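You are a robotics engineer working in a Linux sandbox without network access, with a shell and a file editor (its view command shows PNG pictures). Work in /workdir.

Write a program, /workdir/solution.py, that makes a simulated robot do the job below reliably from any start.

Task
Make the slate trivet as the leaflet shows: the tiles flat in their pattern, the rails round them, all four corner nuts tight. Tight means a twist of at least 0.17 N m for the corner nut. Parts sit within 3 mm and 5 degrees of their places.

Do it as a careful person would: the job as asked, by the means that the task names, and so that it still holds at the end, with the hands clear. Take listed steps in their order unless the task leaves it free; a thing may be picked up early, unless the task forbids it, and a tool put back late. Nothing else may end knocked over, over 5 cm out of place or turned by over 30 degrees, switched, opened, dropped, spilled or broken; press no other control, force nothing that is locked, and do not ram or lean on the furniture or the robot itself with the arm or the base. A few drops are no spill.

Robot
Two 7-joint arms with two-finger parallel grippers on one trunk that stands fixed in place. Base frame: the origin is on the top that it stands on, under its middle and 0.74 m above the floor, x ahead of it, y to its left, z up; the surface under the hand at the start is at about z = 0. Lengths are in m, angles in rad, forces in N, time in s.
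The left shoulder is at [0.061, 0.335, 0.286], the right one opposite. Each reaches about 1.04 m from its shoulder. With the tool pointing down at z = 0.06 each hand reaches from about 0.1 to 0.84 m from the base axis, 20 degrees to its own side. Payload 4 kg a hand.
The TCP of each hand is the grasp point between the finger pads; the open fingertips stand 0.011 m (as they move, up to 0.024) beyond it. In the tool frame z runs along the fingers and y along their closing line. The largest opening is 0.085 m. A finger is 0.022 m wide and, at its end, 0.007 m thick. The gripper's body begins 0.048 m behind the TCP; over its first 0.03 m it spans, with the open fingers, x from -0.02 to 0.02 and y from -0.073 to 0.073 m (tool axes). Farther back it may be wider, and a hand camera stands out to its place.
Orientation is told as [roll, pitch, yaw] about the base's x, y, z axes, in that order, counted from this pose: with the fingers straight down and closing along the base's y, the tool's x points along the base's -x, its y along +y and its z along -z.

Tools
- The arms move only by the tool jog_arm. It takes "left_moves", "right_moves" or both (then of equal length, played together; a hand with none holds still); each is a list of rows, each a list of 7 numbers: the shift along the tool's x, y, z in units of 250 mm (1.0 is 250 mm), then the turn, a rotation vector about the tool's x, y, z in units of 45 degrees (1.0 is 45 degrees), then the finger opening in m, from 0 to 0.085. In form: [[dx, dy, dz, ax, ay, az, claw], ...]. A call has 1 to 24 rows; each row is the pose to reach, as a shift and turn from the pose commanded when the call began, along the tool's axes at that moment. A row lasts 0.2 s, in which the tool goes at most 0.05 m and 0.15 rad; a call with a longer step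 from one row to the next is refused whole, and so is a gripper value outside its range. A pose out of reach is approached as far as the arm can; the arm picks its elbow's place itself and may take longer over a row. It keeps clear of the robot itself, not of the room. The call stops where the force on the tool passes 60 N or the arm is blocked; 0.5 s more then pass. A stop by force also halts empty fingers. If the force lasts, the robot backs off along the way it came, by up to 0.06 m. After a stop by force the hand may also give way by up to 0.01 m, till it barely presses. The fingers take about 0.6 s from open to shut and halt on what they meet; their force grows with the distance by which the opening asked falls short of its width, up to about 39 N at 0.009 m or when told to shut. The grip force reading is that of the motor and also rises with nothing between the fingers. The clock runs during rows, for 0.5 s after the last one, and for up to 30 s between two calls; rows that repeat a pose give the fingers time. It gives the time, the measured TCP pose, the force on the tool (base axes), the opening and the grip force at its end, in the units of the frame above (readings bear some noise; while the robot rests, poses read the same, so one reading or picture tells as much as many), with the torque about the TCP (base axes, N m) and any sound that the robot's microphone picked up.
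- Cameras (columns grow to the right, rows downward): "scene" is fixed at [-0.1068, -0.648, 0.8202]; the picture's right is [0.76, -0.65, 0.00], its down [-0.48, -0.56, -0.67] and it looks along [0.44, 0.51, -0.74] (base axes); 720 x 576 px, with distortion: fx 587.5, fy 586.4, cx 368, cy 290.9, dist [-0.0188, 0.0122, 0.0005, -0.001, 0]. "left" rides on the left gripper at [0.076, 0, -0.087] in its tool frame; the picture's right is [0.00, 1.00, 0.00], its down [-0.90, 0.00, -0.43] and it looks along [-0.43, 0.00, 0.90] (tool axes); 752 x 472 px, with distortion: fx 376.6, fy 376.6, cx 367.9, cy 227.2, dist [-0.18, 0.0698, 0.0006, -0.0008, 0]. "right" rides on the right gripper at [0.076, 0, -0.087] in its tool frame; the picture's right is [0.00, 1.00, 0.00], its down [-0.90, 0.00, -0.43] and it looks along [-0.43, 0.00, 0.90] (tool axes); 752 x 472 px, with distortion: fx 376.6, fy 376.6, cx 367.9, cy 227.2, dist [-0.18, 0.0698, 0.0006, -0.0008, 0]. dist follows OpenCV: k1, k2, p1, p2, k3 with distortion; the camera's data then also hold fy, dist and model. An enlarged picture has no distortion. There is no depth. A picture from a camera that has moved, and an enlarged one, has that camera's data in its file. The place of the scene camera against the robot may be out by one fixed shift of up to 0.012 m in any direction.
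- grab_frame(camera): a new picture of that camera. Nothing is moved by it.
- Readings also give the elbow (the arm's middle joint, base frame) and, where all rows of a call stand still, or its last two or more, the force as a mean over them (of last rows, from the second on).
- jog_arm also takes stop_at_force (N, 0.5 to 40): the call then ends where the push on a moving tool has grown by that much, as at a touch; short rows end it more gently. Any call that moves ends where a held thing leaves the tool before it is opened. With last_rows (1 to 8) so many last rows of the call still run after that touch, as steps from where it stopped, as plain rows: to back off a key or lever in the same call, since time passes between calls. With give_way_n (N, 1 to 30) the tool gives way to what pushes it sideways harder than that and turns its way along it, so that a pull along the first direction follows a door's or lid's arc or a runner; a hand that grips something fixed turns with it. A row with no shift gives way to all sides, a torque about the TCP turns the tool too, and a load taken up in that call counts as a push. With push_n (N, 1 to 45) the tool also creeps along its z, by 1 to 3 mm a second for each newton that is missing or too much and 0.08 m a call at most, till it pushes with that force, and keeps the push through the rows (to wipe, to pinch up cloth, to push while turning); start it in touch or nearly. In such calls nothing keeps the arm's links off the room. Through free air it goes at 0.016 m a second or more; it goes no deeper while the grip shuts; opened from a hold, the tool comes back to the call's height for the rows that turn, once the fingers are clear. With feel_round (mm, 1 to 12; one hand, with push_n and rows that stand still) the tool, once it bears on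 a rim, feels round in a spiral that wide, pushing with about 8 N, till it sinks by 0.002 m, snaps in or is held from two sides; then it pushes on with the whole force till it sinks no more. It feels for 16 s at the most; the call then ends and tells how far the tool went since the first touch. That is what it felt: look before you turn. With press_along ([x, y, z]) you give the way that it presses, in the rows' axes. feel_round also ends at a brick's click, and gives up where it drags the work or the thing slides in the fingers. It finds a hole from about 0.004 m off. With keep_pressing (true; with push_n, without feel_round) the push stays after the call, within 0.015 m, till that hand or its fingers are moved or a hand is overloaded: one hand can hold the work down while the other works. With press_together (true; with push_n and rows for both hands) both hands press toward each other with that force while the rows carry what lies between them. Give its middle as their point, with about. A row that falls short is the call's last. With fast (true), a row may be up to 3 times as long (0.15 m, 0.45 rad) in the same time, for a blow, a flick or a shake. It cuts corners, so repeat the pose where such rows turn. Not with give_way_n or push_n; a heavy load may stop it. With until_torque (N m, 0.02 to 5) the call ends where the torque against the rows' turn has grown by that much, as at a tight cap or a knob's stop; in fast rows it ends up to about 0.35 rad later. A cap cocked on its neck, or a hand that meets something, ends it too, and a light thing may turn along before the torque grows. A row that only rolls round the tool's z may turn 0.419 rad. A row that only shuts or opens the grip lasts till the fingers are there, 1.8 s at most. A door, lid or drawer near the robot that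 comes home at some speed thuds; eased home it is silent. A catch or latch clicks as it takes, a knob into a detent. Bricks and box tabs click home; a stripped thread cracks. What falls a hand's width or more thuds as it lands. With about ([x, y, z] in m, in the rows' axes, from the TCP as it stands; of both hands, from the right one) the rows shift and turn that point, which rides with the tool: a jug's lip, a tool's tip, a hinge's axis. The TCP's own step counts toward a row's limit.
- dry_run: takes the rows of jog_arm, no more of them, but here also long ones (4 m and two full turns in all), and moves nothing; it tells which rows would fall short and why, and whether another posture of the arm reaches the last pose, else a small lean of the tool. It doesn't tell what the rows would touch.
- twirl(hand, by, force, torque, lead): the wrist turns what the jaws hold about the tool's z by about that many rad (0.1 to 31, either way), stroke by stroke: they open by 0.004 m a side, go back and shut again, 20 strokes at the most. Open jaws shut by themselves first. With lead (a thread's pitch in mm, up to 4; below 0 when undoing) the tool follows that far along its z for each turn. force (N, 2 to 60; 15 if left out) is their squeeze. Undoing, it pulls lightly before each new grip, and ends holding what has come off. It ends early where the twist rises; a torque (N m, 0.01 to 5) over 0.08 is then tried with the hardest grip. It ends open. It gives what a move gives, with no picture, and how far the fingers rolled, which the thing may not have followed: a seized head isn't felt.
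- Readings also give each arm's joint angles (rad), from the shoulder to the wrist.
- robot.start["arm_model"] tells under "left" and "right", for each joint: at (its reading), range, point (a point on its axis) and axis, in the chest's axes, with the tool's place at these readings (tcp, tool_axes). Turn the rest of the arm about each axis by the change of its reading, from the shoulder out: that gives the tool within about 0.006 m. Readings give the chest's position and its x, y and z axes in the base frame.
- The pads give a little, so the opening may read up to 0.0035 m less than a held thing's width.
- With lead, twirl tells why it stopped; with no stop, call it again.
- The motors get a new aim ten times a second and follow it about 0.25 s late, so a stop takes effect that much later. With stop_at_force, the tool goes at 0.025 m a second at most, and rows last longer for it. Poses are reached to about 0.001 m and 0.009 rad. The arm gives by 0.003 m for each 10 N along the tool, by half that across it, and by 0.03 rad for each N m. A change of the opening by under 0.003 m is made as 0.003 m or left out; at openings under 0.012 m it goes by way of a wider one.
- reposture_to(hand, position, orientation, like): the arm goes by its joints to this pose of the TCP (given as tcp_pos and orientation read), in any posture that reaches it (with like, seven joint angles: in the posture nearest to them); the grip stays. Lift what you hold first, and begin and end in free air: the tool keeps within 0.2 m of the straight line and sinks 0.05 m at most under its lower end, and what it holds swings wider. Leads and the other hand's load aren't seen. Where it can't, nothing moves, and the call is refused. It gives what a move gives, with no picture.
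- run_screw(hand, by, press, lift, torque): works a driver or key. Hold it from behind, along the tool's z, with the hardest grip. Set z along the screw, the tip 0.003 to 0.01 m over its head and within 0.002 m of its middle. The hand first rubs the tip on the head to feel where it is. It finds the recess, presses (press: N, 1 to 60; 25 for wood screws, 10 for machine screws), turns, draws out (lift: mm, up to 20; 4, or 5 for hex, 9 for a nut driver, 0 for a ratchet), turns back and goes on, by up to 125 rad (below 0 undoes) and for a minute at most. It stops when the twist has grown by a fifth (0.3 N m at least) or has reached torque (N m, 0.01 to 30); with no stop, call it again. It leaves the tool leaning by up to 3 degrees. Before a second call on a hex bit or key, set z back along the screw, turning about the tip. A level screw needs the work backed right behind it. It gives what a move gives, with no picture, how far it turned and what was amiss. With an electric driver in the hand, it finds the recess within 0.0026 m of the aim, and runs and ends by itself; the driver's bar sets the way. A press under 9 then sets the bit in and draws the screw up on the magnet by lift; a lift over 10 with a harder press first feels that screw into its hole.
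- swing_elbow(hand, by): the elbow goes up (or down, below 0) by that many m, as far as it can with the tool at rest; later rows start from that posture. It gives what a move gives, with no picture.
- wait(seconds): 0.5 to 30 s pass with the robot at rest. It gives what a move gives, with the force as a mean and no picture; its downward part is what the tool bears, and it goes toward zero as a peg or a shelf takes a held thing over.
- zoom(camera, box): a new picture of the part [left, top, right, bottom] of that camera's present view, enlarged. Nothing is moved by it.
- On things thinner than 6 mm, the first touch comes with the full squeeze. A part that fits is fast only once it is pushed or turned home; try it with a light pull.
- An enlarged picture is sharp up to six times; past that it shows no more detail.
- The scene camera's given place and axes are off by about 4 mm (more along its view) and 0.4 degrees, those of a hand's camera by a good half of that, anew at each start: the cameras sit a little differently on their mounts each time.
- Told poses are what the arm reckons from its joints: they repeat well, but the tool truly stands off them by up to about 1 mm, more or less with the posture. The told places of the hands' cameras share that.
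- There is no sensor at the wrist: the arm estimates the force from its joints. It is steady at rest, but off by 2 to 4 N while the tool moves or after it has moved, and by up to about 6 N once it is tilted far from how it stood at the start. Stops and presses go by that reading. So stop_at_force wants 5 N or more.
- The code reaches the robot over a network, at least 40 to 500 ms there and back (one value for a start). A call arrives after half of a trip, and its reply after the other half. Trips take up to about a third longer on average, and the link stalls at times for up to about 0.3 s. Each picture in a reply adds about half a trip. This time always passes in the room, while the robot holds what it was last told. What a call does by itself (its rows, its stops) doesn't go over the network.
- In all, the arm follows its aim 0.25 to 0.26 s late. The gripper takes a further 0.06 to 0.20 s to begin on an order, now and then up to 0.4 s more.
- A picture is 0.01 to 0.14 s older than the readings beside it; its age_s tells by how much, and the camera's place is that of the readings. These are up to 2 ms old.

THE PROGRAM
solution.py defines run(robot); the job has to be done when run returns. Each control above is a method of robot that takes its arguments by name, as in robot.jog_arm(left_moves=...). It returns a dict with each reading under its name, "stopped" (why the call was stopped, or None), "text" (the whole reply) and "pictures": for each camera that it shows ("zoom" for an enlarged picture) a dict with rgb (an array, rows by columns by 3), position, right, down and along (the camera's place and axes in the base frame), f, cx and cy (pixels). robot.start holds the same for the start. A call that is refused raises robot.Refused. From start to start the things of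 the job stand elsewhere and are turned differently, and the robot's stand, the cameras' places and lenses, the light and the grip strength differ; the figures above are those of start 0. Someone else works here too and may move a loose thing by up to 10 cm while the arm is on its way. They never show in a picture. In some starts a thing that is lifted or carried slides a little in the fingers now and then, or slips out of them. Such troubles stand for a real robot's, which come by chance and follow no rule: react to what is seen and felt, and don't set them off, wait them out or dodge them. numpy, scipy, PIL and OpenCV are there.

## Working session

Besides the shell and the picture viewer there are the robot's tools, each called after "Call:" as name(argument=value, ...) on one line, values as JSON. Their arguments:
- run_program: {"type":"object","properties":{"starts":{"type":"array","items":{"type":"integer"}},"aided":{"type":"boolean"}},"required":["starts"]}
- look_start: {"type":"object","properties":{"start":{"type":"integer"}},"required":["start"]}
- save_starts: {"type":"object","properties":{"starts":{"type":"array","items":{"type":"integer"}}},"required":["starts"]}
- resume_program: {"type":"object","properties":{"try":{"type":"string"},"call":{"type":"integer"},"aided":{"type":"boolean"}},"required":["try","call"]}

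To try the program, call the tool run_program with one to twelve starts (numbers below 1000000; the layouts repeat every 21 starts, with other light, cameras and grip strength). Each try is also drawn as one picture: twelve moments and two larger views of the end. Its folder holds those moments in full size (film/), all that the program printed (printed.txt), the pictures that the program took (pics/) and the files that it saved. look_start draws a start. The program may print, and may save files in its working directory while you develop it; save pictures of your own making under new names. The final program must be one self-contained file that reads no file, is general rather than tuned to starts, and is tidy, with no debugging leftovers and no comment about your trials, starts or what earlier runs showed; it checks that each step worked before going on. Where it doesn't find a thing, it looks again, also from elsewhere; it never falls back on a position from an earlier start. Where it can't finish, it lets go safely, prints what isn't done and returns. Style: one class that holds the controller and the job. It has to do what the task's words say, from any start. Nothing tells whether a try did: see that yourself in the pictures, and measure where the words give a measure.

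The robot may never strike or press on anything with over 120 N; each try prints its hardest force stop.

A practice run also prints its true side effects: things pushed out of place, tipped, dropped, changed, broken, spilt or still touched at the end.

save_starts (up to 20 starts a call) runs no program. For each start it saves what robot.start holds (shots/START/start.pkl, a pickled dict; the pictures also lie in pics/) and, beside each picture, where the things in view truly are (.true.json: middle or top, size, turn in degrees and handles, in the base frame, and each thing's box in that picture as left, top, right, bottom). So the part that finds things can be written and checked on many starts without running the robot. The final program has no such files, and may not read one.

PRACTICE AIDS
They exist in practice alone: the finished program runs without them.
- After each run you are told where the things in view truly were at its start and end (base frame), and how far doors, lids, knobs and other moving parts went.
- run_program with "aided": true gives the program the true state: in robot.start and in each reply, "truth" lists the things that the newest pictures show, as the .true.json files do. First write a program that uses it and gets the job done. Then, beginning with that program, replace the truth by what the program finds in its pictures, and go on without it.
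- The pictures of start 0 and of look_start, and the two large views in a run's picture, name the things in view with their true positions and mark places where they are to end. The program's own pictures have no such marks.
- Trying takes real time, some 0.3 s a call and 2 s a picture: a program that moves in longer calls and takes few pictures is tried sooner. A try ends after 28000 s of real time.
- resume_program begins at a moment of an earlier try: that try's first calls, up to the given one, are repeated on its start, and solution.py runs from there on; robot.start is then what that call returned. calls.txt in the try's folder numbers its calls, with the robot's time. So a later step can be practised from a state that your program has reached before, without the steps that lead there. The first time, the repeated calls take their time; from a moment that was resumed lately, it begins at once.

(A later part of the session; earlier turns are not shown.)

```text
truly, at the end (base frame, m): trivet board middle [0.438, 0.098, 0.025], turned -95.0 degrees; long rail middle [0.521, 0.09, 0.028], turned -95.0 degrees; short rail middle [0.429, 0.279, 0.008], turned 3.0 degrees; long rail middle [0.355, 0.106, 0.028], turned -95.0 degrees; short rail middle [0.467, -0.106, 0.008], turned 3.0 degrees; orange square tile middle [0.403, 0.101, 0.026], turned -50.0 degrees; orange square tile middle [0.473, 0.094, 0.026], turned 129.0 degrees; green square tile middle [0.434, 0.063, 0.026], turned 129.0 degrees; green square tile middle [0.441, 0.132, 0.026], turned 40.0 degrees; beige corner tile middle [0.404, 0.138, 0.026], turned -96.0 degrees; beige corner tile middle [0.471, 0.057, 0.026], turned 85.0 degrees; beige corner tile middle [0.397, 0.064, 0.026], turned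 -6.0 degrees; beige corner tile middle [0.479, 0.132, 0.026], turned 175.0 degrees; black end tile middle [0.465, 0.005, 0.026], turned -95.0 degrees; grey end tile middle [0.481, 0.185, 0.026], turned -95.0 degrees; grey end tile middle [0.395, 0.011, 0.026], turned 85.0 degrees
  105.7 s  [44] long rail laid, 0.3 mm and 0.1 degrees off
  128.4 s  [58] long rail laid, 1.2 mm and 0.2 degrees off
  158.8 s  [80] orange tile laid, 0.6 mm and 0.0 degrees off
  187.9 s  [101] orange tile laid, 0.6 mm and 0.1 degrees off
  212.9 s  [119] green tile laid, 1.2 mm and 0.0 degrees off
  243.6 s  [138] green tile laid, 0.5 mm and 0.1 degrees off
  275.8 s  [161] beige tile laid, 1.1 mm and 0.2 degrees off
  310.7 s  [181] beige tile laid, 0.4 mm and 0.1 degrees off
  319.3 s  [184] the beige tile isn't where it was
  374.9 s  [216] beige tile laid, 0.2 mm and 0.2 degrees off
  432.1 s  [249] beige tile laid, 1.1 mm and 0.0 degrees off
  469.9 s  [274] black tile laid, 0.4 mm and 0.3 degrees off
  521.2 s  [307] black tile laid, 1.8 mm and 0.2 degrees off
  586.1 s  [353] grey tile laid, 0.2 mm and 0.1 degrees off
  621.2 s  [376] grey tile laid, 0.7 mm and 0.1 degrees off
  624.3 s  [378] the beige tile needs a closer look
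  634.4 s  [387] beige tile laid, 0.5 mm and 0.0 degrees off
  637.1 s  [389] the black tile needs a closer look
  637.1 s  [389] the black tile needs a closer look
  639.3 s  [391] the black tile isn't where it was
  665.0 s  [408] black tile laid, 0.4 mm and 0.5 degrees off
  712.3 s  [429] no black tile can be found
  767.2 s  [453] no black tile can be found
  824.5 s  [476] no black tile can be found
  882.1 s  [500] no black tile can be found
  926.4 s  [522] no black tile can be found
  980.5 s  [546] no black tile can be found
 1032.5 s  [570] no black tile can be found
 1084.9 s  [594] no black tile can be found
 1138.1 s  [620] no black tile can be found
 1203.6 s  [646] no black tile can be found
 1263.0 s  [671] no black tile can be found
 1324.7 s  [698] no black tile can be found
 1324.7 s  [698] giving up: too much has gone wrong with this step
 1329.9 s  [700] not done: black tile, short rail, short rail, nut, nut, nut, nut

start 9: the program ran to its end; ended at 1218 s after 674 calls; force stops 0; side effects: none; picture: runs/021_start9/film.png
truly, at the start (base frame, m): trivet board middle [0.455, 0.008, 0.025], turned -91.0 degrees; long rail middle [0.19, -0.02, 0.008], turned -86.0 degrees; short rail middle [0.452, 0.22, 0.008], turned 17.0 degrees; long rail middle [0.267, 0.021, 0.008], turned -85.0 degrees; short rail middle [0.406, -0.201, 0.008], turned -5.0 degrees; orange square tile middle [0.409, 0.315, 0.006], turned -112.0 degrees; orange square tile middle [0.094, -0.161, 0.006], turned -153.0 degrees; green square tile middle [0.254, -0.224, 0.006], turned -4.0 degrees; green square tile middle [0.272, 0.498, 0.006], turned -64.0 degrees; beige corner tile middle [0.605, 0.366, 0.006], turned 109.0 degrees; beige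 corner tile middle [0.185, -0.416, 0.006], turned 108.0 degrees; beige corner tile middle [0.426, -0.344, 0.006], turned 169.0 degrees; beige corner tile middle [0.459, 0.411, 0.006], turned 143.0 degrees; black end tile middle [0.396, -0.47, 0.006], turned 36.0 degrees; grey end tile middle [0.268, 0.223, 0.006], turned 31.0 degrees; grey end tile middle [0.271, 0.331, 0.006], turned -132.0 degrees
truly, at the end (base frame, m): trivet board middle [0.455, 0.008, 0.025], turned -91.0 degrees; long rail middle [0.538, 0.006, 0.028], turned -91.0 degrees; short rail middle [0.452, 0.22, 0.008], turned 17.0 degrees; long rail middle [0.371, 0.01, 0.028], turned -91.0 degrees; short rail middle [0.406, -0.201, 0.008], turned -5.0 degrees; orange square tile middle [0.49, 0.007, 0.026], turned -137.0 degrees; orange square tile middle [0.42, 0.008, 0.026], turned 134.0 degrees; green square tile middle [0.454, -0.027, 0.026], turned -46.0 degrees; green square tile middle [0.456, 0.042, 0.026], turned 133.0 degrees; beige corner tile middle [0.492, -0.031, 0.026], turned 89.0 degrees; beige corner tile middle [0.416, -0.028, 0.026], turned -1.0 degrees; beige corner tile middle [0.418, 0.044, 0.026], turned -91.0 degrees; beige corner tile middle [0.493, 0.044, 0.026], turned 179.0 degrees; black end tile middle [0.42, 0.097, 0.026], turned 89.0 degrees; grey end tile middle [0.418, -0.082, 0.026], turned -91.0 degrees; grey end tile middle [0.492, 0.096, 0.026], turned -91.0 degrees
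   97.3 s  [40] long rail laid, 0.5 mm and 0.3 degrees off
  118.2 s  [54] long rail laid, 0.2 mm and 0.1 degrees off
  148.8 s  [77] orange tile laid, 0.5 mm and 0.2 degrees off
  180.7 s  [101] orange tile laid, 0.4 mm and 0.1 degrees off
  204.6 s  [118] green tile laid, 0.7 mm and 0.1 degrees off
  216.8 s  [125] the fingers did not close on the green tile as they should
  221.3 s  [129] the green tile isn't where it was
  255.9 s  [151] green tile laid, 0.8 mm and 0.0 degrees off
  280.8 s  [170] beige tile laid, 0.3 mm and 0.0 degrees off
  313.5 s  [193] beige tile laid, 0.4 mm and 0.1 degrees off
  342.5 s  [212] beige tile laid, 0.6 mm and 0.0 degrees off
  378.6 s  [233] beige tile laid, 0.6 mm and 0.1 degrees off
  419.6 s  [261] black tile laid, 0.5 mm and 0.3 degrees off
  473.1 s  [298] black tile laid, 0.9 mm and 0.0 degrees off
  505.9 s  [320] grey tile laid, 0.2 mm and 0.2 degrees off
  537.0 s  [338] grey tile laid, 0.2 mm and 0.1 degrees off
  540.4 s  [340] the black tile needs a closer look
  572.4 s  [364] the black tile isn't where it was
  629.5 s  [395] no black tile can be found
  690.7 s  [423] no black tile can be found
  752.6 s  [450] no black tile can be found
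  795.6 s  [475] no black tile can be found
  856.8 s  [501] no black tile can be found
  911.7 s  [528] no black tile can be found
  952.1 s  [550] no black tile can be found
 1006.6 s  [574] no black tile can be found
 1058.9 s  [598] no black tile can be found
 1106.5 s  [621] no black tile can be found
 1154.8 s  [646] no black tile can be found
 1209.6 s  [671] no black tile can be found
 1209.6 s  [671] giving up: too much has gone wrong with this step
 1217.8 s  [674] not done: black tile, short rail, short rail, nut, nut, nut, nut

start 11: the program ran to its end; ended at 691 s after 424 calls; force stops 0; side effects: none; picture: runs/021_start11/film.png
truly, at the start (base frame, m): trivet board middle [0.436, -0.131, 0.025], turned -42.0 degrees; long rail middle [0.244, -0.32, 0.008], turned -46.0 degrees; short rail middle [0.316, 0.0, 0.008], turned 45.0 degrees; long rail middle [0.346, -0.241, 0.008], turned -47.0 degrees; short rail middle [0.583, -0.261, 0.008], turned 35.0 degrees; orange square tile middle [0.569, -0.456, 0.006], turned 170.0 degrees; green square tile middle [0.466, -0.466, 0.006], turned -59.0 degrees; green square tile middle [0.138, 0.185, 0.006], turned -101.0 degrees; beige corner tile middle [0.26, 0.088, 0.006], turned -69.0 degrees; beige corner tile middle [0.659, -0.566, 0.006], turned 87.0 degrees; beige corner tile middle [0.649, -0.34, 0.006], turned 31.0 degrees; beige corner tile middle [0.297, 0.317, 0.006], turned -16.0 degrees; black end tile middle [0.435, -0.568, 0.006], turned 129.0 degrees; grey end tile middle [0.151, -0.049, 0.006], turned 43.0 degrees; grey end tile middle [0.43, 0.245, 0.006], turned -118.0 degrees; black end tile middle [0.929, -0.26, 0.006], turned 148.0 degrees
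truly, at the end (base frame, m): trivet board middle [0.436, -0.131, 0.025], turned -42.0 degrees; long rail middle [0.492, -0.07, 0.028], turned -43.0 degrees; short rail middle [0.316, 0.0, 0.008], turned 45.0 degrees; long rail middle [0.38, -0.193, 0.028], turned -42.0 degrees; short rail middle [0.583, -0.261, 0.008], turned 35.0 degrees; orange square tile middle [0.459, -0.104, 0.026], turned 3.0 degrees; orange square tile middle [0.412, -0.157, 0.026], turned -87.0 degrees; green square tile middle [0.462, -0.155, 0.026], turned 3.0 degrees; green square tile middle [0.41, -0.107, 0.026], turned -87.0 degrees; beige corner tile middle [0.434, -0.078, 0.026], turned -133.0 degrees; beige corner tile middle [0.489, -0.129, 0.026], turned 138.0 degrees; beige corner tile middle [0.437, -0.184, 0.026], turned 48.0 degrees; beige corner tile middle [0.383, -0.134, 0.026], turned -42.0 degrees; black end tile middle [0.347, -0.096, 0.026], turned -42.0 degrees; grey end tile middle [0.151, -0.049, 0.006], turned 43.0 degrees; grey end tile middle [0.43, 0.245, 0.006], turned -118.0 degrees
 off
  249.0 s  [133] green tile laid, 0.4 mm and 0.1 degrees off
  251.4 s  [134] the left hand was stopped: stopped in row 5 (left hand): the arm was blocked (forearm on something outside); the commanded pose is now the measured one
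  257.4 s  [137] the left hand was stopped: stopped in row 5 (left hand): the arm was blocked (forearm on something outside); the commanded pose is now the measured one
  289.0 s  [158] green tile laid, 0.6 mm and 0.1 degrees off
  320.1 s  [183] beige tile laid, 1.2 mm and 0.0 degrees off
  346.5 s  [203] beige tile laid, 0.8 mm and 0.3 degrees off
  349.0 s  [204] the left hand was stopped: stopped in row 6 (left hand): the arm was blocked; the commanded pose is now the measured one
  352.8 s  [207] the left hand was stopped: stopped in row 2 (left hand): the arm was blocked; the commanded pose is now the measured one
  359.6 s  [210] the left hand was stopped: stopped in row 16 (left hand): the arm was blocked; the commanded pose is now the measured one
  365.1 s  [213] the left hand was stopped: stopped in row 10 (left hand): the arm was blocked; the commanded pose is now the measured one
  411.4 s  [243] beige tile laid, 0.9 mm and 0.1 degrees off
  423.0 s  [249] the fingers did not close on the beige tile as they should
  430.3 s  [254] the beige tile isn't where it was
  466.6 s  [278] beige tile laid, 0.5 mm and 0.5 degrees off
  497.4 s  [296] the black tile isn't where it was
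  582.4 s  [333] the top of the black tile isn't felt where it should be
  591.9 s  [341] the top of the black tile isn't felt where it should be
  601.1 s  [349] the top of the black tile isn't felt where it should be
  610.7 s  [357] the top of the black tile isn't felt where it should be
  620.4 s  [365] the top of the black tile isn't felt where it should be
  629.6 s  [373] the top of the black tile isn't felt where it should be
  639.0 s  [381] the top of the black tile isn't felt where it should be
  648.3 s  [389] the top of the black tile isn't felt where it should be
  658.0 s  [397] the top of the black tile isn't felt where it should be
  667.6 s  [405] the top of the black tile isn't felt where it should be
  677.1 s  [413] the top of the black tile isn't felt where it should be
  686.7 s  [421] the top of the black tile isn't felt where it should be
  686.7 s  [421] giving up: too much has gone wrong with this step
  690.7 s  [424] not done: black tile, black tile, grey tile, grey tile, short rail, short rail, nut, nut, nut, nut

start 13: the program ran to its end; ended at 444 s after 273 calls; force stops 0; side effects: trivet tile7 is still touched; picture: runs/021_start13/film.png
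truly, at the start (base frame, m): trivet board middle [0.454, -0.126, 0.025], turned -53.0 degrees; long rail middle [0.267, -0.309, 0.008], turned -21.0 degrees; short rail middle [0.296, 0.014, 0.008], turned 50.0 degrees; long rail middle [0.366, -0.261, 0.008], turned -45.0 degrees; short rail middle [0.641, -0.217, 0.008], turned 45.0 degrees; orange square tile middle [0.066, -0.073, 0.006], turned -43.0 degrees; orange square tile middle [0.393, -0.435, 0.006], turned -142.0 degrees; green square tile middle [0.6, -0.367, 0.006], turned -69.0 degrees; green square tile middle [0.205, 0.032, 0.006], turned -158.0 degrees; beige corner tile middle [0.326, 0.166, 0.006], turned -10.0 degrees; beige corner tile middle [0.687, -0.541, 0.006], turned -77.0 degrees; beige corner tile middle [0.663, -0.424, 0.006], turned -54.0 degrees; beige corner tile middle [0.214, 0.277, 0.006], turned -40.0 degrees; black end tile middle [0.721, -0.246, 0.006], turned -123.0 degrees; grey end tile middle [0.18, -0.095, 0.006], turned 32.0 degrees; grey end tile middle [0.065, 0.228, 0.006], turned -48.0 degrees
truly, at the end (base frame, m): trivet board middle [0.454, -0.126, 0.025], turned -53.0 degrees; long rail middle [0.52, -0.075, 0.028], turned -53.0 degrees; short rail middle [0.296, 0.014, 0.008], turned 50.0 degrees; long rail middle [0.388, -0.176, 0.028], turned -53.0 degrees; short rail middle [0.641, -0.217, 0.008], turned 45.0 degrees; orange square tile middle [0.481, -0.104, 0.026], turned -7.0 degrees; orange square tile middle [0.425, -0.147, 0.026], turned -99.0 degrees; green square tile middle [0.475, -0.154, 0.026], turned -8.0 degrees; green square tile middle [0.433, -0.098, 0.026], turned -97.0 degrees; beige corner tile middle [0.401, -0.119, 0.026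], turned -53.0 degrees; beige corner tile middle [0.462, -0.073, 0.026], turned -143.0 degrees; beige corner tile middle [0.446, -0.177, 0.026], turned 37.0 degrees; beige corner tile middle [0.215, 0.277, 0.067], turned -40.0 degrees; black end tile middle [0.721, -0.246, 0.006], turned -123.0 degrees; grey end tile middle [0.18, -0.095, 0.006], turned 32.0 degrees; grey end tile middle [0.065, 0.228, 0.006], turned -48.0 degrees
d, 1.0 mm and 0.2 degrees off
  387.7 s  [235] the left hand was stopped: stopped in row 3 (left hand): the arm was blocked (forearm on something outside); the commanded pose is now the measured one
  390.1 s  [237] the left hand was stopped: stopped in row 2 (left hand): the arm was blocked; the commanded pose is now the measured one
  392.9 s  [239] the left hand was stopped: stopped in row 4 (left hand): the arm was blocked; the commanded pose is now the measured one
  395.3 s  [241] the left hand was stopped: stopped in row 3 (left hand): the arm was blocked (forearm on something outside); the commanded pose is now the measured one
  397.7 s  [243] the left hand was stopped: stopped in row 2 (left hand): the arm was blocked (forearm on something outside); the commanded pose is now the measured one
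  400.0 s  [245] the left hand was stopped: stopped in row 2 (left hand): the arm was blocked; the commanded pose is now the measured one
  402.4 s  [247] the left hand was stopped: stopped in row 2 (left hand): the arm was blocked (forearm on something outside); the commanded pose is now the measured one
  405.1 s  [249] the left hand was stopped: stopped in row 4 (left hand): the arm was blocked (forearm on something outside); the commanded pose is now the measured one
  407.4 s  [251] the left hand was stopped: stopped in row 2 (left hand): the arm was blocked (forearm on something outside); the commanded pose is now the measured one
  417.5 s  [256] the left hand was stopped: stopped in row 3 (left hand): the arm was blocked; the commanded pose is now the measured one
  420.6 s  [259] the left hand was stopped: stopped in row 2 (left hand): the arm was blocked (forearm on something outside); the commanded pose is now the measured one
  422.9 s  [261] the left hand was stopped: stopped in row 2 (left hand): the arm was blocked (forearm on something outside); the commanded pose is now the measured one
  434.9 s  [269] the left hand was stopped: stopped in row 11 (left hand): the arm was blocked (forearm on something outside); the commanded pose is now the measured one
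  434.9 s  [269] giving up: too much has gone wrong with this step
  443.8 s  [273] the hands could not be cleared: the left hand was stopped: stopped in row 2 (left hand): the arm was blocked (forearm on something outside); the commanded pose is now the measured one
  443.8 s  [273] not done: beige tile, black tile, black tile, grey tile, grey tile, short rail, short rail, nut, nut, nut, nut

start 15: the program ran to its end; ended at 1198 s after 662 calls; force stops 0; side effects: none; picture: runs/021_start15/film.png
truly, at the start (base frame, m): trivet board middle [0.444, -0.088, 0.025], turned 180.0 degrees; long rail middle [0.492, 0.145, 0.008], turned -175.0 degrees; short rail middle [0.638, -0.054, 0.008], turned -90.0 degrees; long rail middle [0.463, 0.066, 0.008], turned 172.0 degrees; short rail middle [0.268, -0.053, 0.008], turned -86.0 degrees; orange square tile middle [0.741, 0.032, 0.006], turned -148.0 degrees; orange square tile middle [0.252, 0.094, 0.006], turned 89.0 degrees; green square tile middle [0.147, -0.324, 0.006], turned -87.0 degrees; green square tile middle [0.779, 0.165, 0.006], turned -27.0 degrees; beige corner tile middle [0.748, -0.259, 0.006], turned -15.0 degrees; beige corner tile middle [0.102, 0.007, 0.006], turned -84.0 degrees; beige corner tile middle [0.167, -0.106, 0.006], turned 128.0 degrees; beige corner tile middle [0.943, 0.005, 0.006], turned 8.0 degrees; black end tile middle [0.388, 0.25, 0.006], turned 75.0 degrees; grey end tile middle [0.85, -0.106, 0.006], turned 24.0 degrees; grey end tile middle [0.717, -0.118, 0.006], turned -138.0 degrees
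truly, at the end (base frame, m): trivet board middle [0.444, -0.088, 0.025], turned 180.0 degrees; long rail middle [0.444, -0.172, 0.028], turned 180.0 degrees; short rail middle [0.569, -0.09, 0.033], turned -90.0 degrees; long rail middle [0.446, -0.004, 0.028], turned 180.0 degrees; short rail middle [0.32, -0.087, 0.028], turned -90.0 degrees; orange square tile middle [0.444, -0.122, 0.026], turned -135.0 degrees; orange square tile middle [0.445, -0.054, 0.026], turned 45.0 degrees; green square tile middle [0.41, -0.088, 0.026], turned -46.0 degrees; green square tile middle [0.48, -0.088, 0.026], turned -45.0 degrees; beige corner tile middle [0.48, -0.127, 0.026], turned 90.0 degrees; beige corner tile middle [0.408, -0.051, 0.026], turned -90.0 degrees; beige corner tile middle [0.481, -0.051, 0.026], turned -180.0 degrees; beige corner tile middle [0.407, -0.127, 0.026], turned -1.0 degrees; black end tile middle [0.533, -0.053, 0.026], turned 0.0 degrees; grey end tile middle [0.533, -0.124, 0.026], turned 180.0 degrees; black end tile middle [0.354, -0.123, 0.026], turned -1.0 degrees
  147.1 s  [56] long rail laid, 1.3 mm and 0.1 degrees off
  165.4 s  [69] long rail laid, 0.8 mm and 0.2 degrees off
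  180.0 s  [76] the orange tile slipped out of the right hand
  202.6 s  [92] orange tile laid, 0.9 mm and 0.8 degrees off
  227.0 s  [109] orange tile laid, 0.7 mm and 0.6 degrees off
  259.8 s  [129] green tile laid, 1.0 mm and 0.4 degrees off
  308.1 s  [156] green tile laid, 0.5 mm and 0.2 degrees off
  336.7 s  [174] beige tile laid, 0.2 mm and 0.1 degrees off
  336.7 s  [174] the right hand has no clear way
  363.6 s  [183] the beige tile slipped out of the right hand
  398.9 s  [206] beige tile laid, 0.9 mm and 0.2 degrees off
  458.1 s  [240] beige tile laid, 1.0 mm and 0.2 degrees off
  499.7 s  [267] beige tile laid, 0.4 mm and 0.0 degrees off
  535.5 s  [289] black tile laid, 0.1 mm and 0.1 degrees off
  576.5 s  [314] black tile laid, 1.1 mm and 0.3 degrees off
  612.4 s  [334] grey tile laid, 1.1 mm and 0.1 degrees off
  621.9 s  [340] the top of the grey tile isn't felt where it should be
  669.6 s  [369] grey tile laid, 0.5 mm and 0.0 degrees off
  696.4 s  [388] short rail laid, 1.2 mm and 0.3 degrees off
  698.8 s  [390] the black tile needs a closer look
  708.9 s  [399] black tile laid, 0.5 mm and 0.3 degrees off
  726.5 s  [413] short rail laid, 0.4 mm and 0.0 degrees off
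  742.1 s  [425] nut laid, 0.3 mm and 0.0 degrees off
  922.2 s  [457] nut tight
  960.6 s  [473] nut laid, 2.4 mm and 0.0 degrees off
  977.7 s  [479] the nut isn't on its stud
 1012.2 s  [503] the nut stopped 13 mm above its place
 1025.6 s  [515] the nut stopped 14 mm above its place
 1039.1 s  [527] the nut stopped 13 mm above its place
 1053.1 s  [539] the nut stopped 17 mm above its place
 1080.8 s  [561] the nut stopped 12 mm above its place
 1094.1 s  [573] the nut stopped 14 mm above its place
 1107.5 s  [585] the nut stopped 15 mm above its place
 1121.2 s  [597] the nut stopped 16 mm above its place
 1150.5 s  [621] the nut stopped 14 mm above its place
 1158.0 s  [628] the nut stopped 14 mm above its place
 1171.4 s  [640] the nut stopped 15 mm above its place
 1184.8 s  [652] the nut stopped 16 mm above its place
 1184.8 s  [652] giving up: too much has gone wrong with this step
 1198.0 s  [662] not done: nut, nut, nut

start 18: the program ran to its end; ended at 1430 s after 600 calls; force stops 0; side effects: none; picture: runs/021_start18/film.png
truly, at the start (base frame, m): trivet board middle [0.496, -0.135, 0.025], turned -41.0 degrees; long rail middle [0.304, -0.265, 0.008], turned -46.0 degrees; short rail middle [0.259, 0.004, 0.008], turned -45.0 degrees; long rail middle [0.223, -0.312, 0.008], turned 149.0 degrees; short rail middle [0.834, -0.179, 0.008], turned 148.0 degrees; orange square tile middle [0.17, -0.103, 0.006], turned -36.0 degrees; orange square tile middle [0.521, -0.528, 0.006], turned -62.0 degrees; green square tile middle [0.822, -0.467, 0.006], turned 170.0 degrees; green square tile middle [0.276, -0.132, 0.006], turned 146.0 degrees; beige corner tile middle [0.349, 0.05, 0.006], turned 116.0 degrees; beige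 corner tile middle [0.729, -0.509, 0.006], turned -34.0 degrees; beige corner tile middle [0.579, -0.339, 0.006], turned -155.0 degrees; beige corner tile middle [0.128, 0.153, 0.006], turned 30.0 degrees; black end tile middle [0.525, -0.404, 0.006], turned -121.0 degrees; grey end tile middle [0.067, -0.163, 0.006], turned -2.0 degrees; grey end tile middle [0.266, 0.174, 0.006], turned -32.0 degrees
truly, at the end (base frame, m): trivet board middle [0.495, -0.136, 0.025], turned -42.0 degrees; long rail middle [0.439, -0.198, 0.028], turned -42.0 degrees; short rail middle [0.402, -0.053, 0.028], turned -132.0 degrees; long rail middle [0.551, -0.074, 0.028], turned 138.0 degrees; short rail middle [0.589, -0.219, 0.028], turned -132.0 degrees; orange square tile middle [0.519, -0.111, 0.026], turned -86.0 degrees; orange square tile middle [0.473, -0.162, 0.026], turned 3.0 degrees; green square tile middle [0.522, -0.16, 0.026], turned -177.0 degrees; green square tile middle [0.469, -0.113, 0.026], turned 93.0 degrees; beige corner tile middle [0.548, -0.133, 0.026], turned 138.0 degrees; beige corner tile middle [0.443, -0.141, 0.026], turned -42.0 degrees; beige corner tile middle [0.493, -0.083, 0.026], turned -132.0 degrees; beige corner tile middle [0.497, -0.189, 0.026], turned 48.0 degrees; black end tile middle [0.587, -0.17, 0.026], turned -41.0 degrees; grey end tile middle [0.54, -0.221, 0.026], turned -42.0 degrees; grey end tile middle [0.451, -0.051, 0.026], turned -42.0 degrees
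   51.5 s  [20] the left hand was stopped: stopped in row 6 (left hand): the arm was blocked; the commanded pose is now the measured one
  106.5 s  [49] long rail laid, 0.7 mm and 0.2 degrees off
  126.4 s  [63] long rail laid, 0.6 mm and 0.3 degrees off
  136.3 s  [69] the fingers did not close on the orange tile as they should
  164.5 s  [91] orange tile laid, 0.5 mm and 0.4 degrees off
  191.0 s  [111] orange tile laid, 1.0 mm and 0.2 degrees off
  220.5 s  [135] green tile laid, 0.3 mm and 0.1 degrees off
  250.4 s  [156] green tile laid, 1.0 mm and 0.3 degrees off
  274.0 s  [174] beige tile laid, 1.0 mm and 0.2 degrees off
  300.3 s  [194] beige tile laid, 0.4 mm and 0.0 degrees off
  335.6 s  [221] beige tile laid, 1.0 mm and 0.1 degrees off
  370.4 s  [247] beige tile laid, 1.2 mm and 0.0 degrees off
  403.3 s  [272] black tile laid, 0.5 mm and 0.1 degrees off
  436.2 s  [296] black tile laid, 0.7 mm and 0.1 degrees off
  461.7 s  [313] grey tile laid, 0.5 mm and 0.3 degrees off
  519.3 s  [345] grey tile laid, 1.1 mm and 0.1 degrees off
  545.7 s  [363] short rail laid, 0.3 mm and 0.0 degrees off
  595.6 s  [396] short rail laid, 0.5 mm and 0.2 degrees off
  613.5 s  [411] nut laid, 0.4 mm and 0.0 degrees off
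  782.9 s  [439] nut tight
  828.5 s  [459] nut laid, 0.5 mm and 0.0 degrees off
 1000.0 s  [487] nut tight
 1024.7 s  [505] nut laid, 0.3 mm and 0.0 degrees off
 1197.5 s  [533] nut tight
 1243.4 s  [565] nut laid, 0.5 mm and 0.0 degrees off
 1419.5 s  [595] nut tight
 1429.9 s  [600] the trivet is finished

start 20: the program ran to its end; ended at 1737 s after 730 calls; force stops 1, the hardest at 63 N; side effects: none; picture: runs/021_start20/film.png
truly, at the start (base frame, m): trivet board middle [0.435, -0.117, 0.025], turned -50.0 degrees; long rail middle [0.224, -0.247, 0.008], turned 134.0 degrees; short rail middle [0.3, 0.018, 0.008], turned 41.0 degrees; long rail middle [0.332, -0.221, 0.008], turned -42.0 degrees; short rail middle [0.546, -0.273, 0.008], turned 41.0 degrees; orange square tile middle [0.203, 0.024, 0.006], turned -62.0 degrees; orange square tile middle [0.328, -0.419, 0.006], turned 32.0 degrees; green square tile middle [0.48, -0.592, 0.006], turned -170.0 degrees; green square tile middle [0.101, -0.219, 0.006], turned -85.0 degrees; beige corner tile middle [0.314, 0.204, 0.006], turned -39.0 degrees; beige corner tile middle [0.83, -0.137, 0.006], turned 32.0 degrees; beige corner tile middle [0.606, -0.371, 0.006], turned 3.0 degrees; beige corner tile middle [0.133, 0.144, 0.006], turned -33.0 degrees; black end tile middle [0.707, -0.53, 0.006], turned 61.0 degrees; grey end tile middle [0.13, -0.066, 0.006], turned -171.0 degrees; grey end tile middle [0.083, 0.037, 0.006], turned 46.0 degrees
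truly, at the end (base frame, m): trivet board middle [0.435, -0.117, 0.025], turned -50.0 degrees; long rail middle [0.498, -0.063, 0.028], turned 130.0 degrees; short rail middle [0.353, -0.023, 0.028], turned 40.0 degrees; long rail middle [0.371, -0.171, 0.028], turned -49.0 degrees; short rail middle [0.516, -0.213, 0.028], turned 41.0 degrees; orange square tile middle [0.461, -0.095, 0.026], turned -5.0 degrees; orange square tile middle [0.408, -0.14, 0.026], turned 85.0 degrees; green square tile middle [0.457, -0.143, 0.026], turned 175.0 degrees; green square tile middle [0.412, -0.09, 0.026], turned -95.0 degrees; beige corner tile middle [0.383, -0.114, 0.026], turned -50.0 degrees; beige corner tile middle [0.487, -0.12, 0.026], turned 130.0 degrees; beige corner tile middle [0.43, -0.169, 0.026], turned 40.0 degrees; beige corner tile middle [0.439, -0.064, 0.026], turned -140.0 degrees; black end tile middle [0.52, -0.161, 0.026], turned 130.0 degrees; grey end tile middle [0.402, -0.026, 0.026], turned -49.0 degrees; grey end tile middle [0.466, -0.207, 0.026], turned 130.0 degrees
.0 degrees off
  909.9 s  [472] nut tight
  936.0 s  [488] nut laid, 1.3 mm and 0.0 degrees off
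 1113.1 s  [518] nut tight
 1137.1 s  [534] nut laid, 0.3 mm and 0.0 degrees off
 1322.3 s  [564] nut tight
 1347.0 s  [580] nut laid, 1.2 mm and 0.0 degrees off
 1518.9 s  [608] nut tight
 1527.8 s  [612] the orange tile needs a closer look
 1529.9 s  [614] the orange tile isn't where it was
 1563.8 s  [634] the left hand was stopped: stopped in row 3 (left hand): the arm was blocked (forearm on something outside); the commanded pose is now the measured one
 1586.0 s  [645] the left hand was stopped: stopped in row 11 (left hand): the arm was blocked (forearm on something outside); the commanded pose is now the measured one
 1608.5 s  [656] the left hand was stopped: stopped in row 16 (left hand): the arm was blocked (forearm on something outside); the commanded pose is now the measured one
 1626.3 s  [666] the left hand was stopped: stopped in row 10 (left hand): the arm was blocked (forearm on something outside); the commanded pose is now the measured one
 1652.4 s  [679] the left hand was stopped: stopped in row 17 (left hand): the arm was blocked (forearm on something outside); the commanded pose is now the measured one
 1658.2 s  [683] the left hand was stopped: stopped in row 2 (left hand): the arm was blocked (forearm on something outside); the commanded pose is now the measured one
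 1662.2 s  [687] the left hand was stopped: stopped in row 2 (left hand): the arm was blocked (forearm on something outside); the commanded pose is now the measured one
 1666.3 s  [691] the left hand was stopped: stopped in row 2 (left hand): the arm was blocked (forearm on something outside); the commanded pose is now the measured one
 1690.1 s  [704] the left hand was stopped: stopped in row 2 (left hand): the arm was blocked (forearm on something outside); the commanded pose is now the measured one
 1702.3 s  [710] the left hand was stopped: stopped in row 14 (left hand): the arm was blocked (forearm on something outside); the commanded pose is now the measured one
 1722.4 s  [722] the left hand was stopped: stopped in row 16 (left hand): the arm was blocked; the commanded pose is now the measured one
 1735.9 s  [729] the left hand was stopped: stopped in row 14 (left hand): the arm was blocked (forearm on something outside); the commanded pose is now the measured one
 1735.9 s  [729] giving up: too much has gone wrong with this step
 1737.1 s  [730] not done: orange tile
```

```bash
cd /workdir; ls runs | tail -12; for s in 7 11 13 18 20 5; do echo "== $s"; grep -n "stopped" runs/021_start$s/printed.txt | head -4 | cut -c1-170; done
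```

```text
021_start0
021_start11
021_start13
021_start15
021_start18
021_start2
021_start20
021_start4
021_start5
021_start7
021_start8
021_start9
== 7
1:  151.3 s  [56] the long rail stopped 27 mm above its place
2:  164.0 s  [67] the long rail stopped 26 mm above its place
10:  354.8 s  [182] the left hand was stopped: stopped in row 3 (left hand): the arm was blocked; the commanded pose is now the measured one
14:  445.4 s  [243] the left hand was stopped: stopped in row 2 (left hand): the arm was blocked (forearm on something outside); the commanded pose is now the measured on
== 11
6:  251.4 s  [134] the left hand was stopped: stopped in row 5 (left hand): the arm was blocked (forearm on something outside); the commanded pose is now the measured one
7:  257.4 s  [137] the left hand was stopped: stopped in row 5 (left hand): the arm was blocked (forearm on something outside); the commanded pose is now the measured one
11:  349.0 s  [204] the left hand was stopped: stopped in row 6 (left hand): the arm was blocked; the commanded pose is now the measured one
12:  352.8 s  [207] the left hand was stopped: stopped in row 2 (left hand): the arm was blocked; the commanded pose is now the measured one
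== 13
1:   99.2 s  [35] the left hand was stopped: stopped in row 9 (left hand): the arm was blocked; the commanded pose is now the measured one
9:  329.2 s  [190] the left hand was stopped: stopped in row 11 (left hand): the arm was blocked; the commanded pose is now the measured one
12:  387.7 s  [235] the left hand was stopped: stopped in row 3 (left hand): the arm was blocked (forearm on something outside); the commanded pose is now the measured on
13:  390.1 s  [237] the left hand was stopped: stopped in row 2 (left hand): the arm was blocked; the commanded pose is now the measured one
== 18
1:   51.5 s  [20] the left hand was stopped: stopped in row 6 (left hand): the arm was blocked; the commanded pose is now the measured one
== 20
1:   73.7 s  [27] the left hand was stopped: stopped in row 10 (left hand): the arm was blocked (forearm on something outside); the commanded pose is now the measured one
9:  262.5 s  [140] the left hand was stopped: stopped in row 8 (left hand): the force on the tool passed its limit at 63 N (the readings are from after the stop); the com
13:  342.4 s  [196] the left hand was stopped: stopped in row 6 (left hand): the arm was blocked (forearm on something outside); the commanded pose is now the measured on
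16:  417.3 s  [238] the left hand was stopped: stopped in row 2 (left hand): the arm was blocked; the commanded pose is now the measured one
== 5
14:  526.7 s  [371] the grey tile stopped 15 mm above its place
29: 1273.0 s  [675] the right hand was stopped: stopped in row 1 (right hand): the arm was blocked (upper arm on something outside); the commanded pose is now the measure
31: 1325.2 s  [703] the right hand was stopped: stopped in row 10 (right hand): the arm was blocked; the commanded pose is now the measured one
32: 1364.3 s  [717] the right hand was stopped: stopped in row 11 (right hand): the arm was blocked; the commanded pose is now the measured one
```

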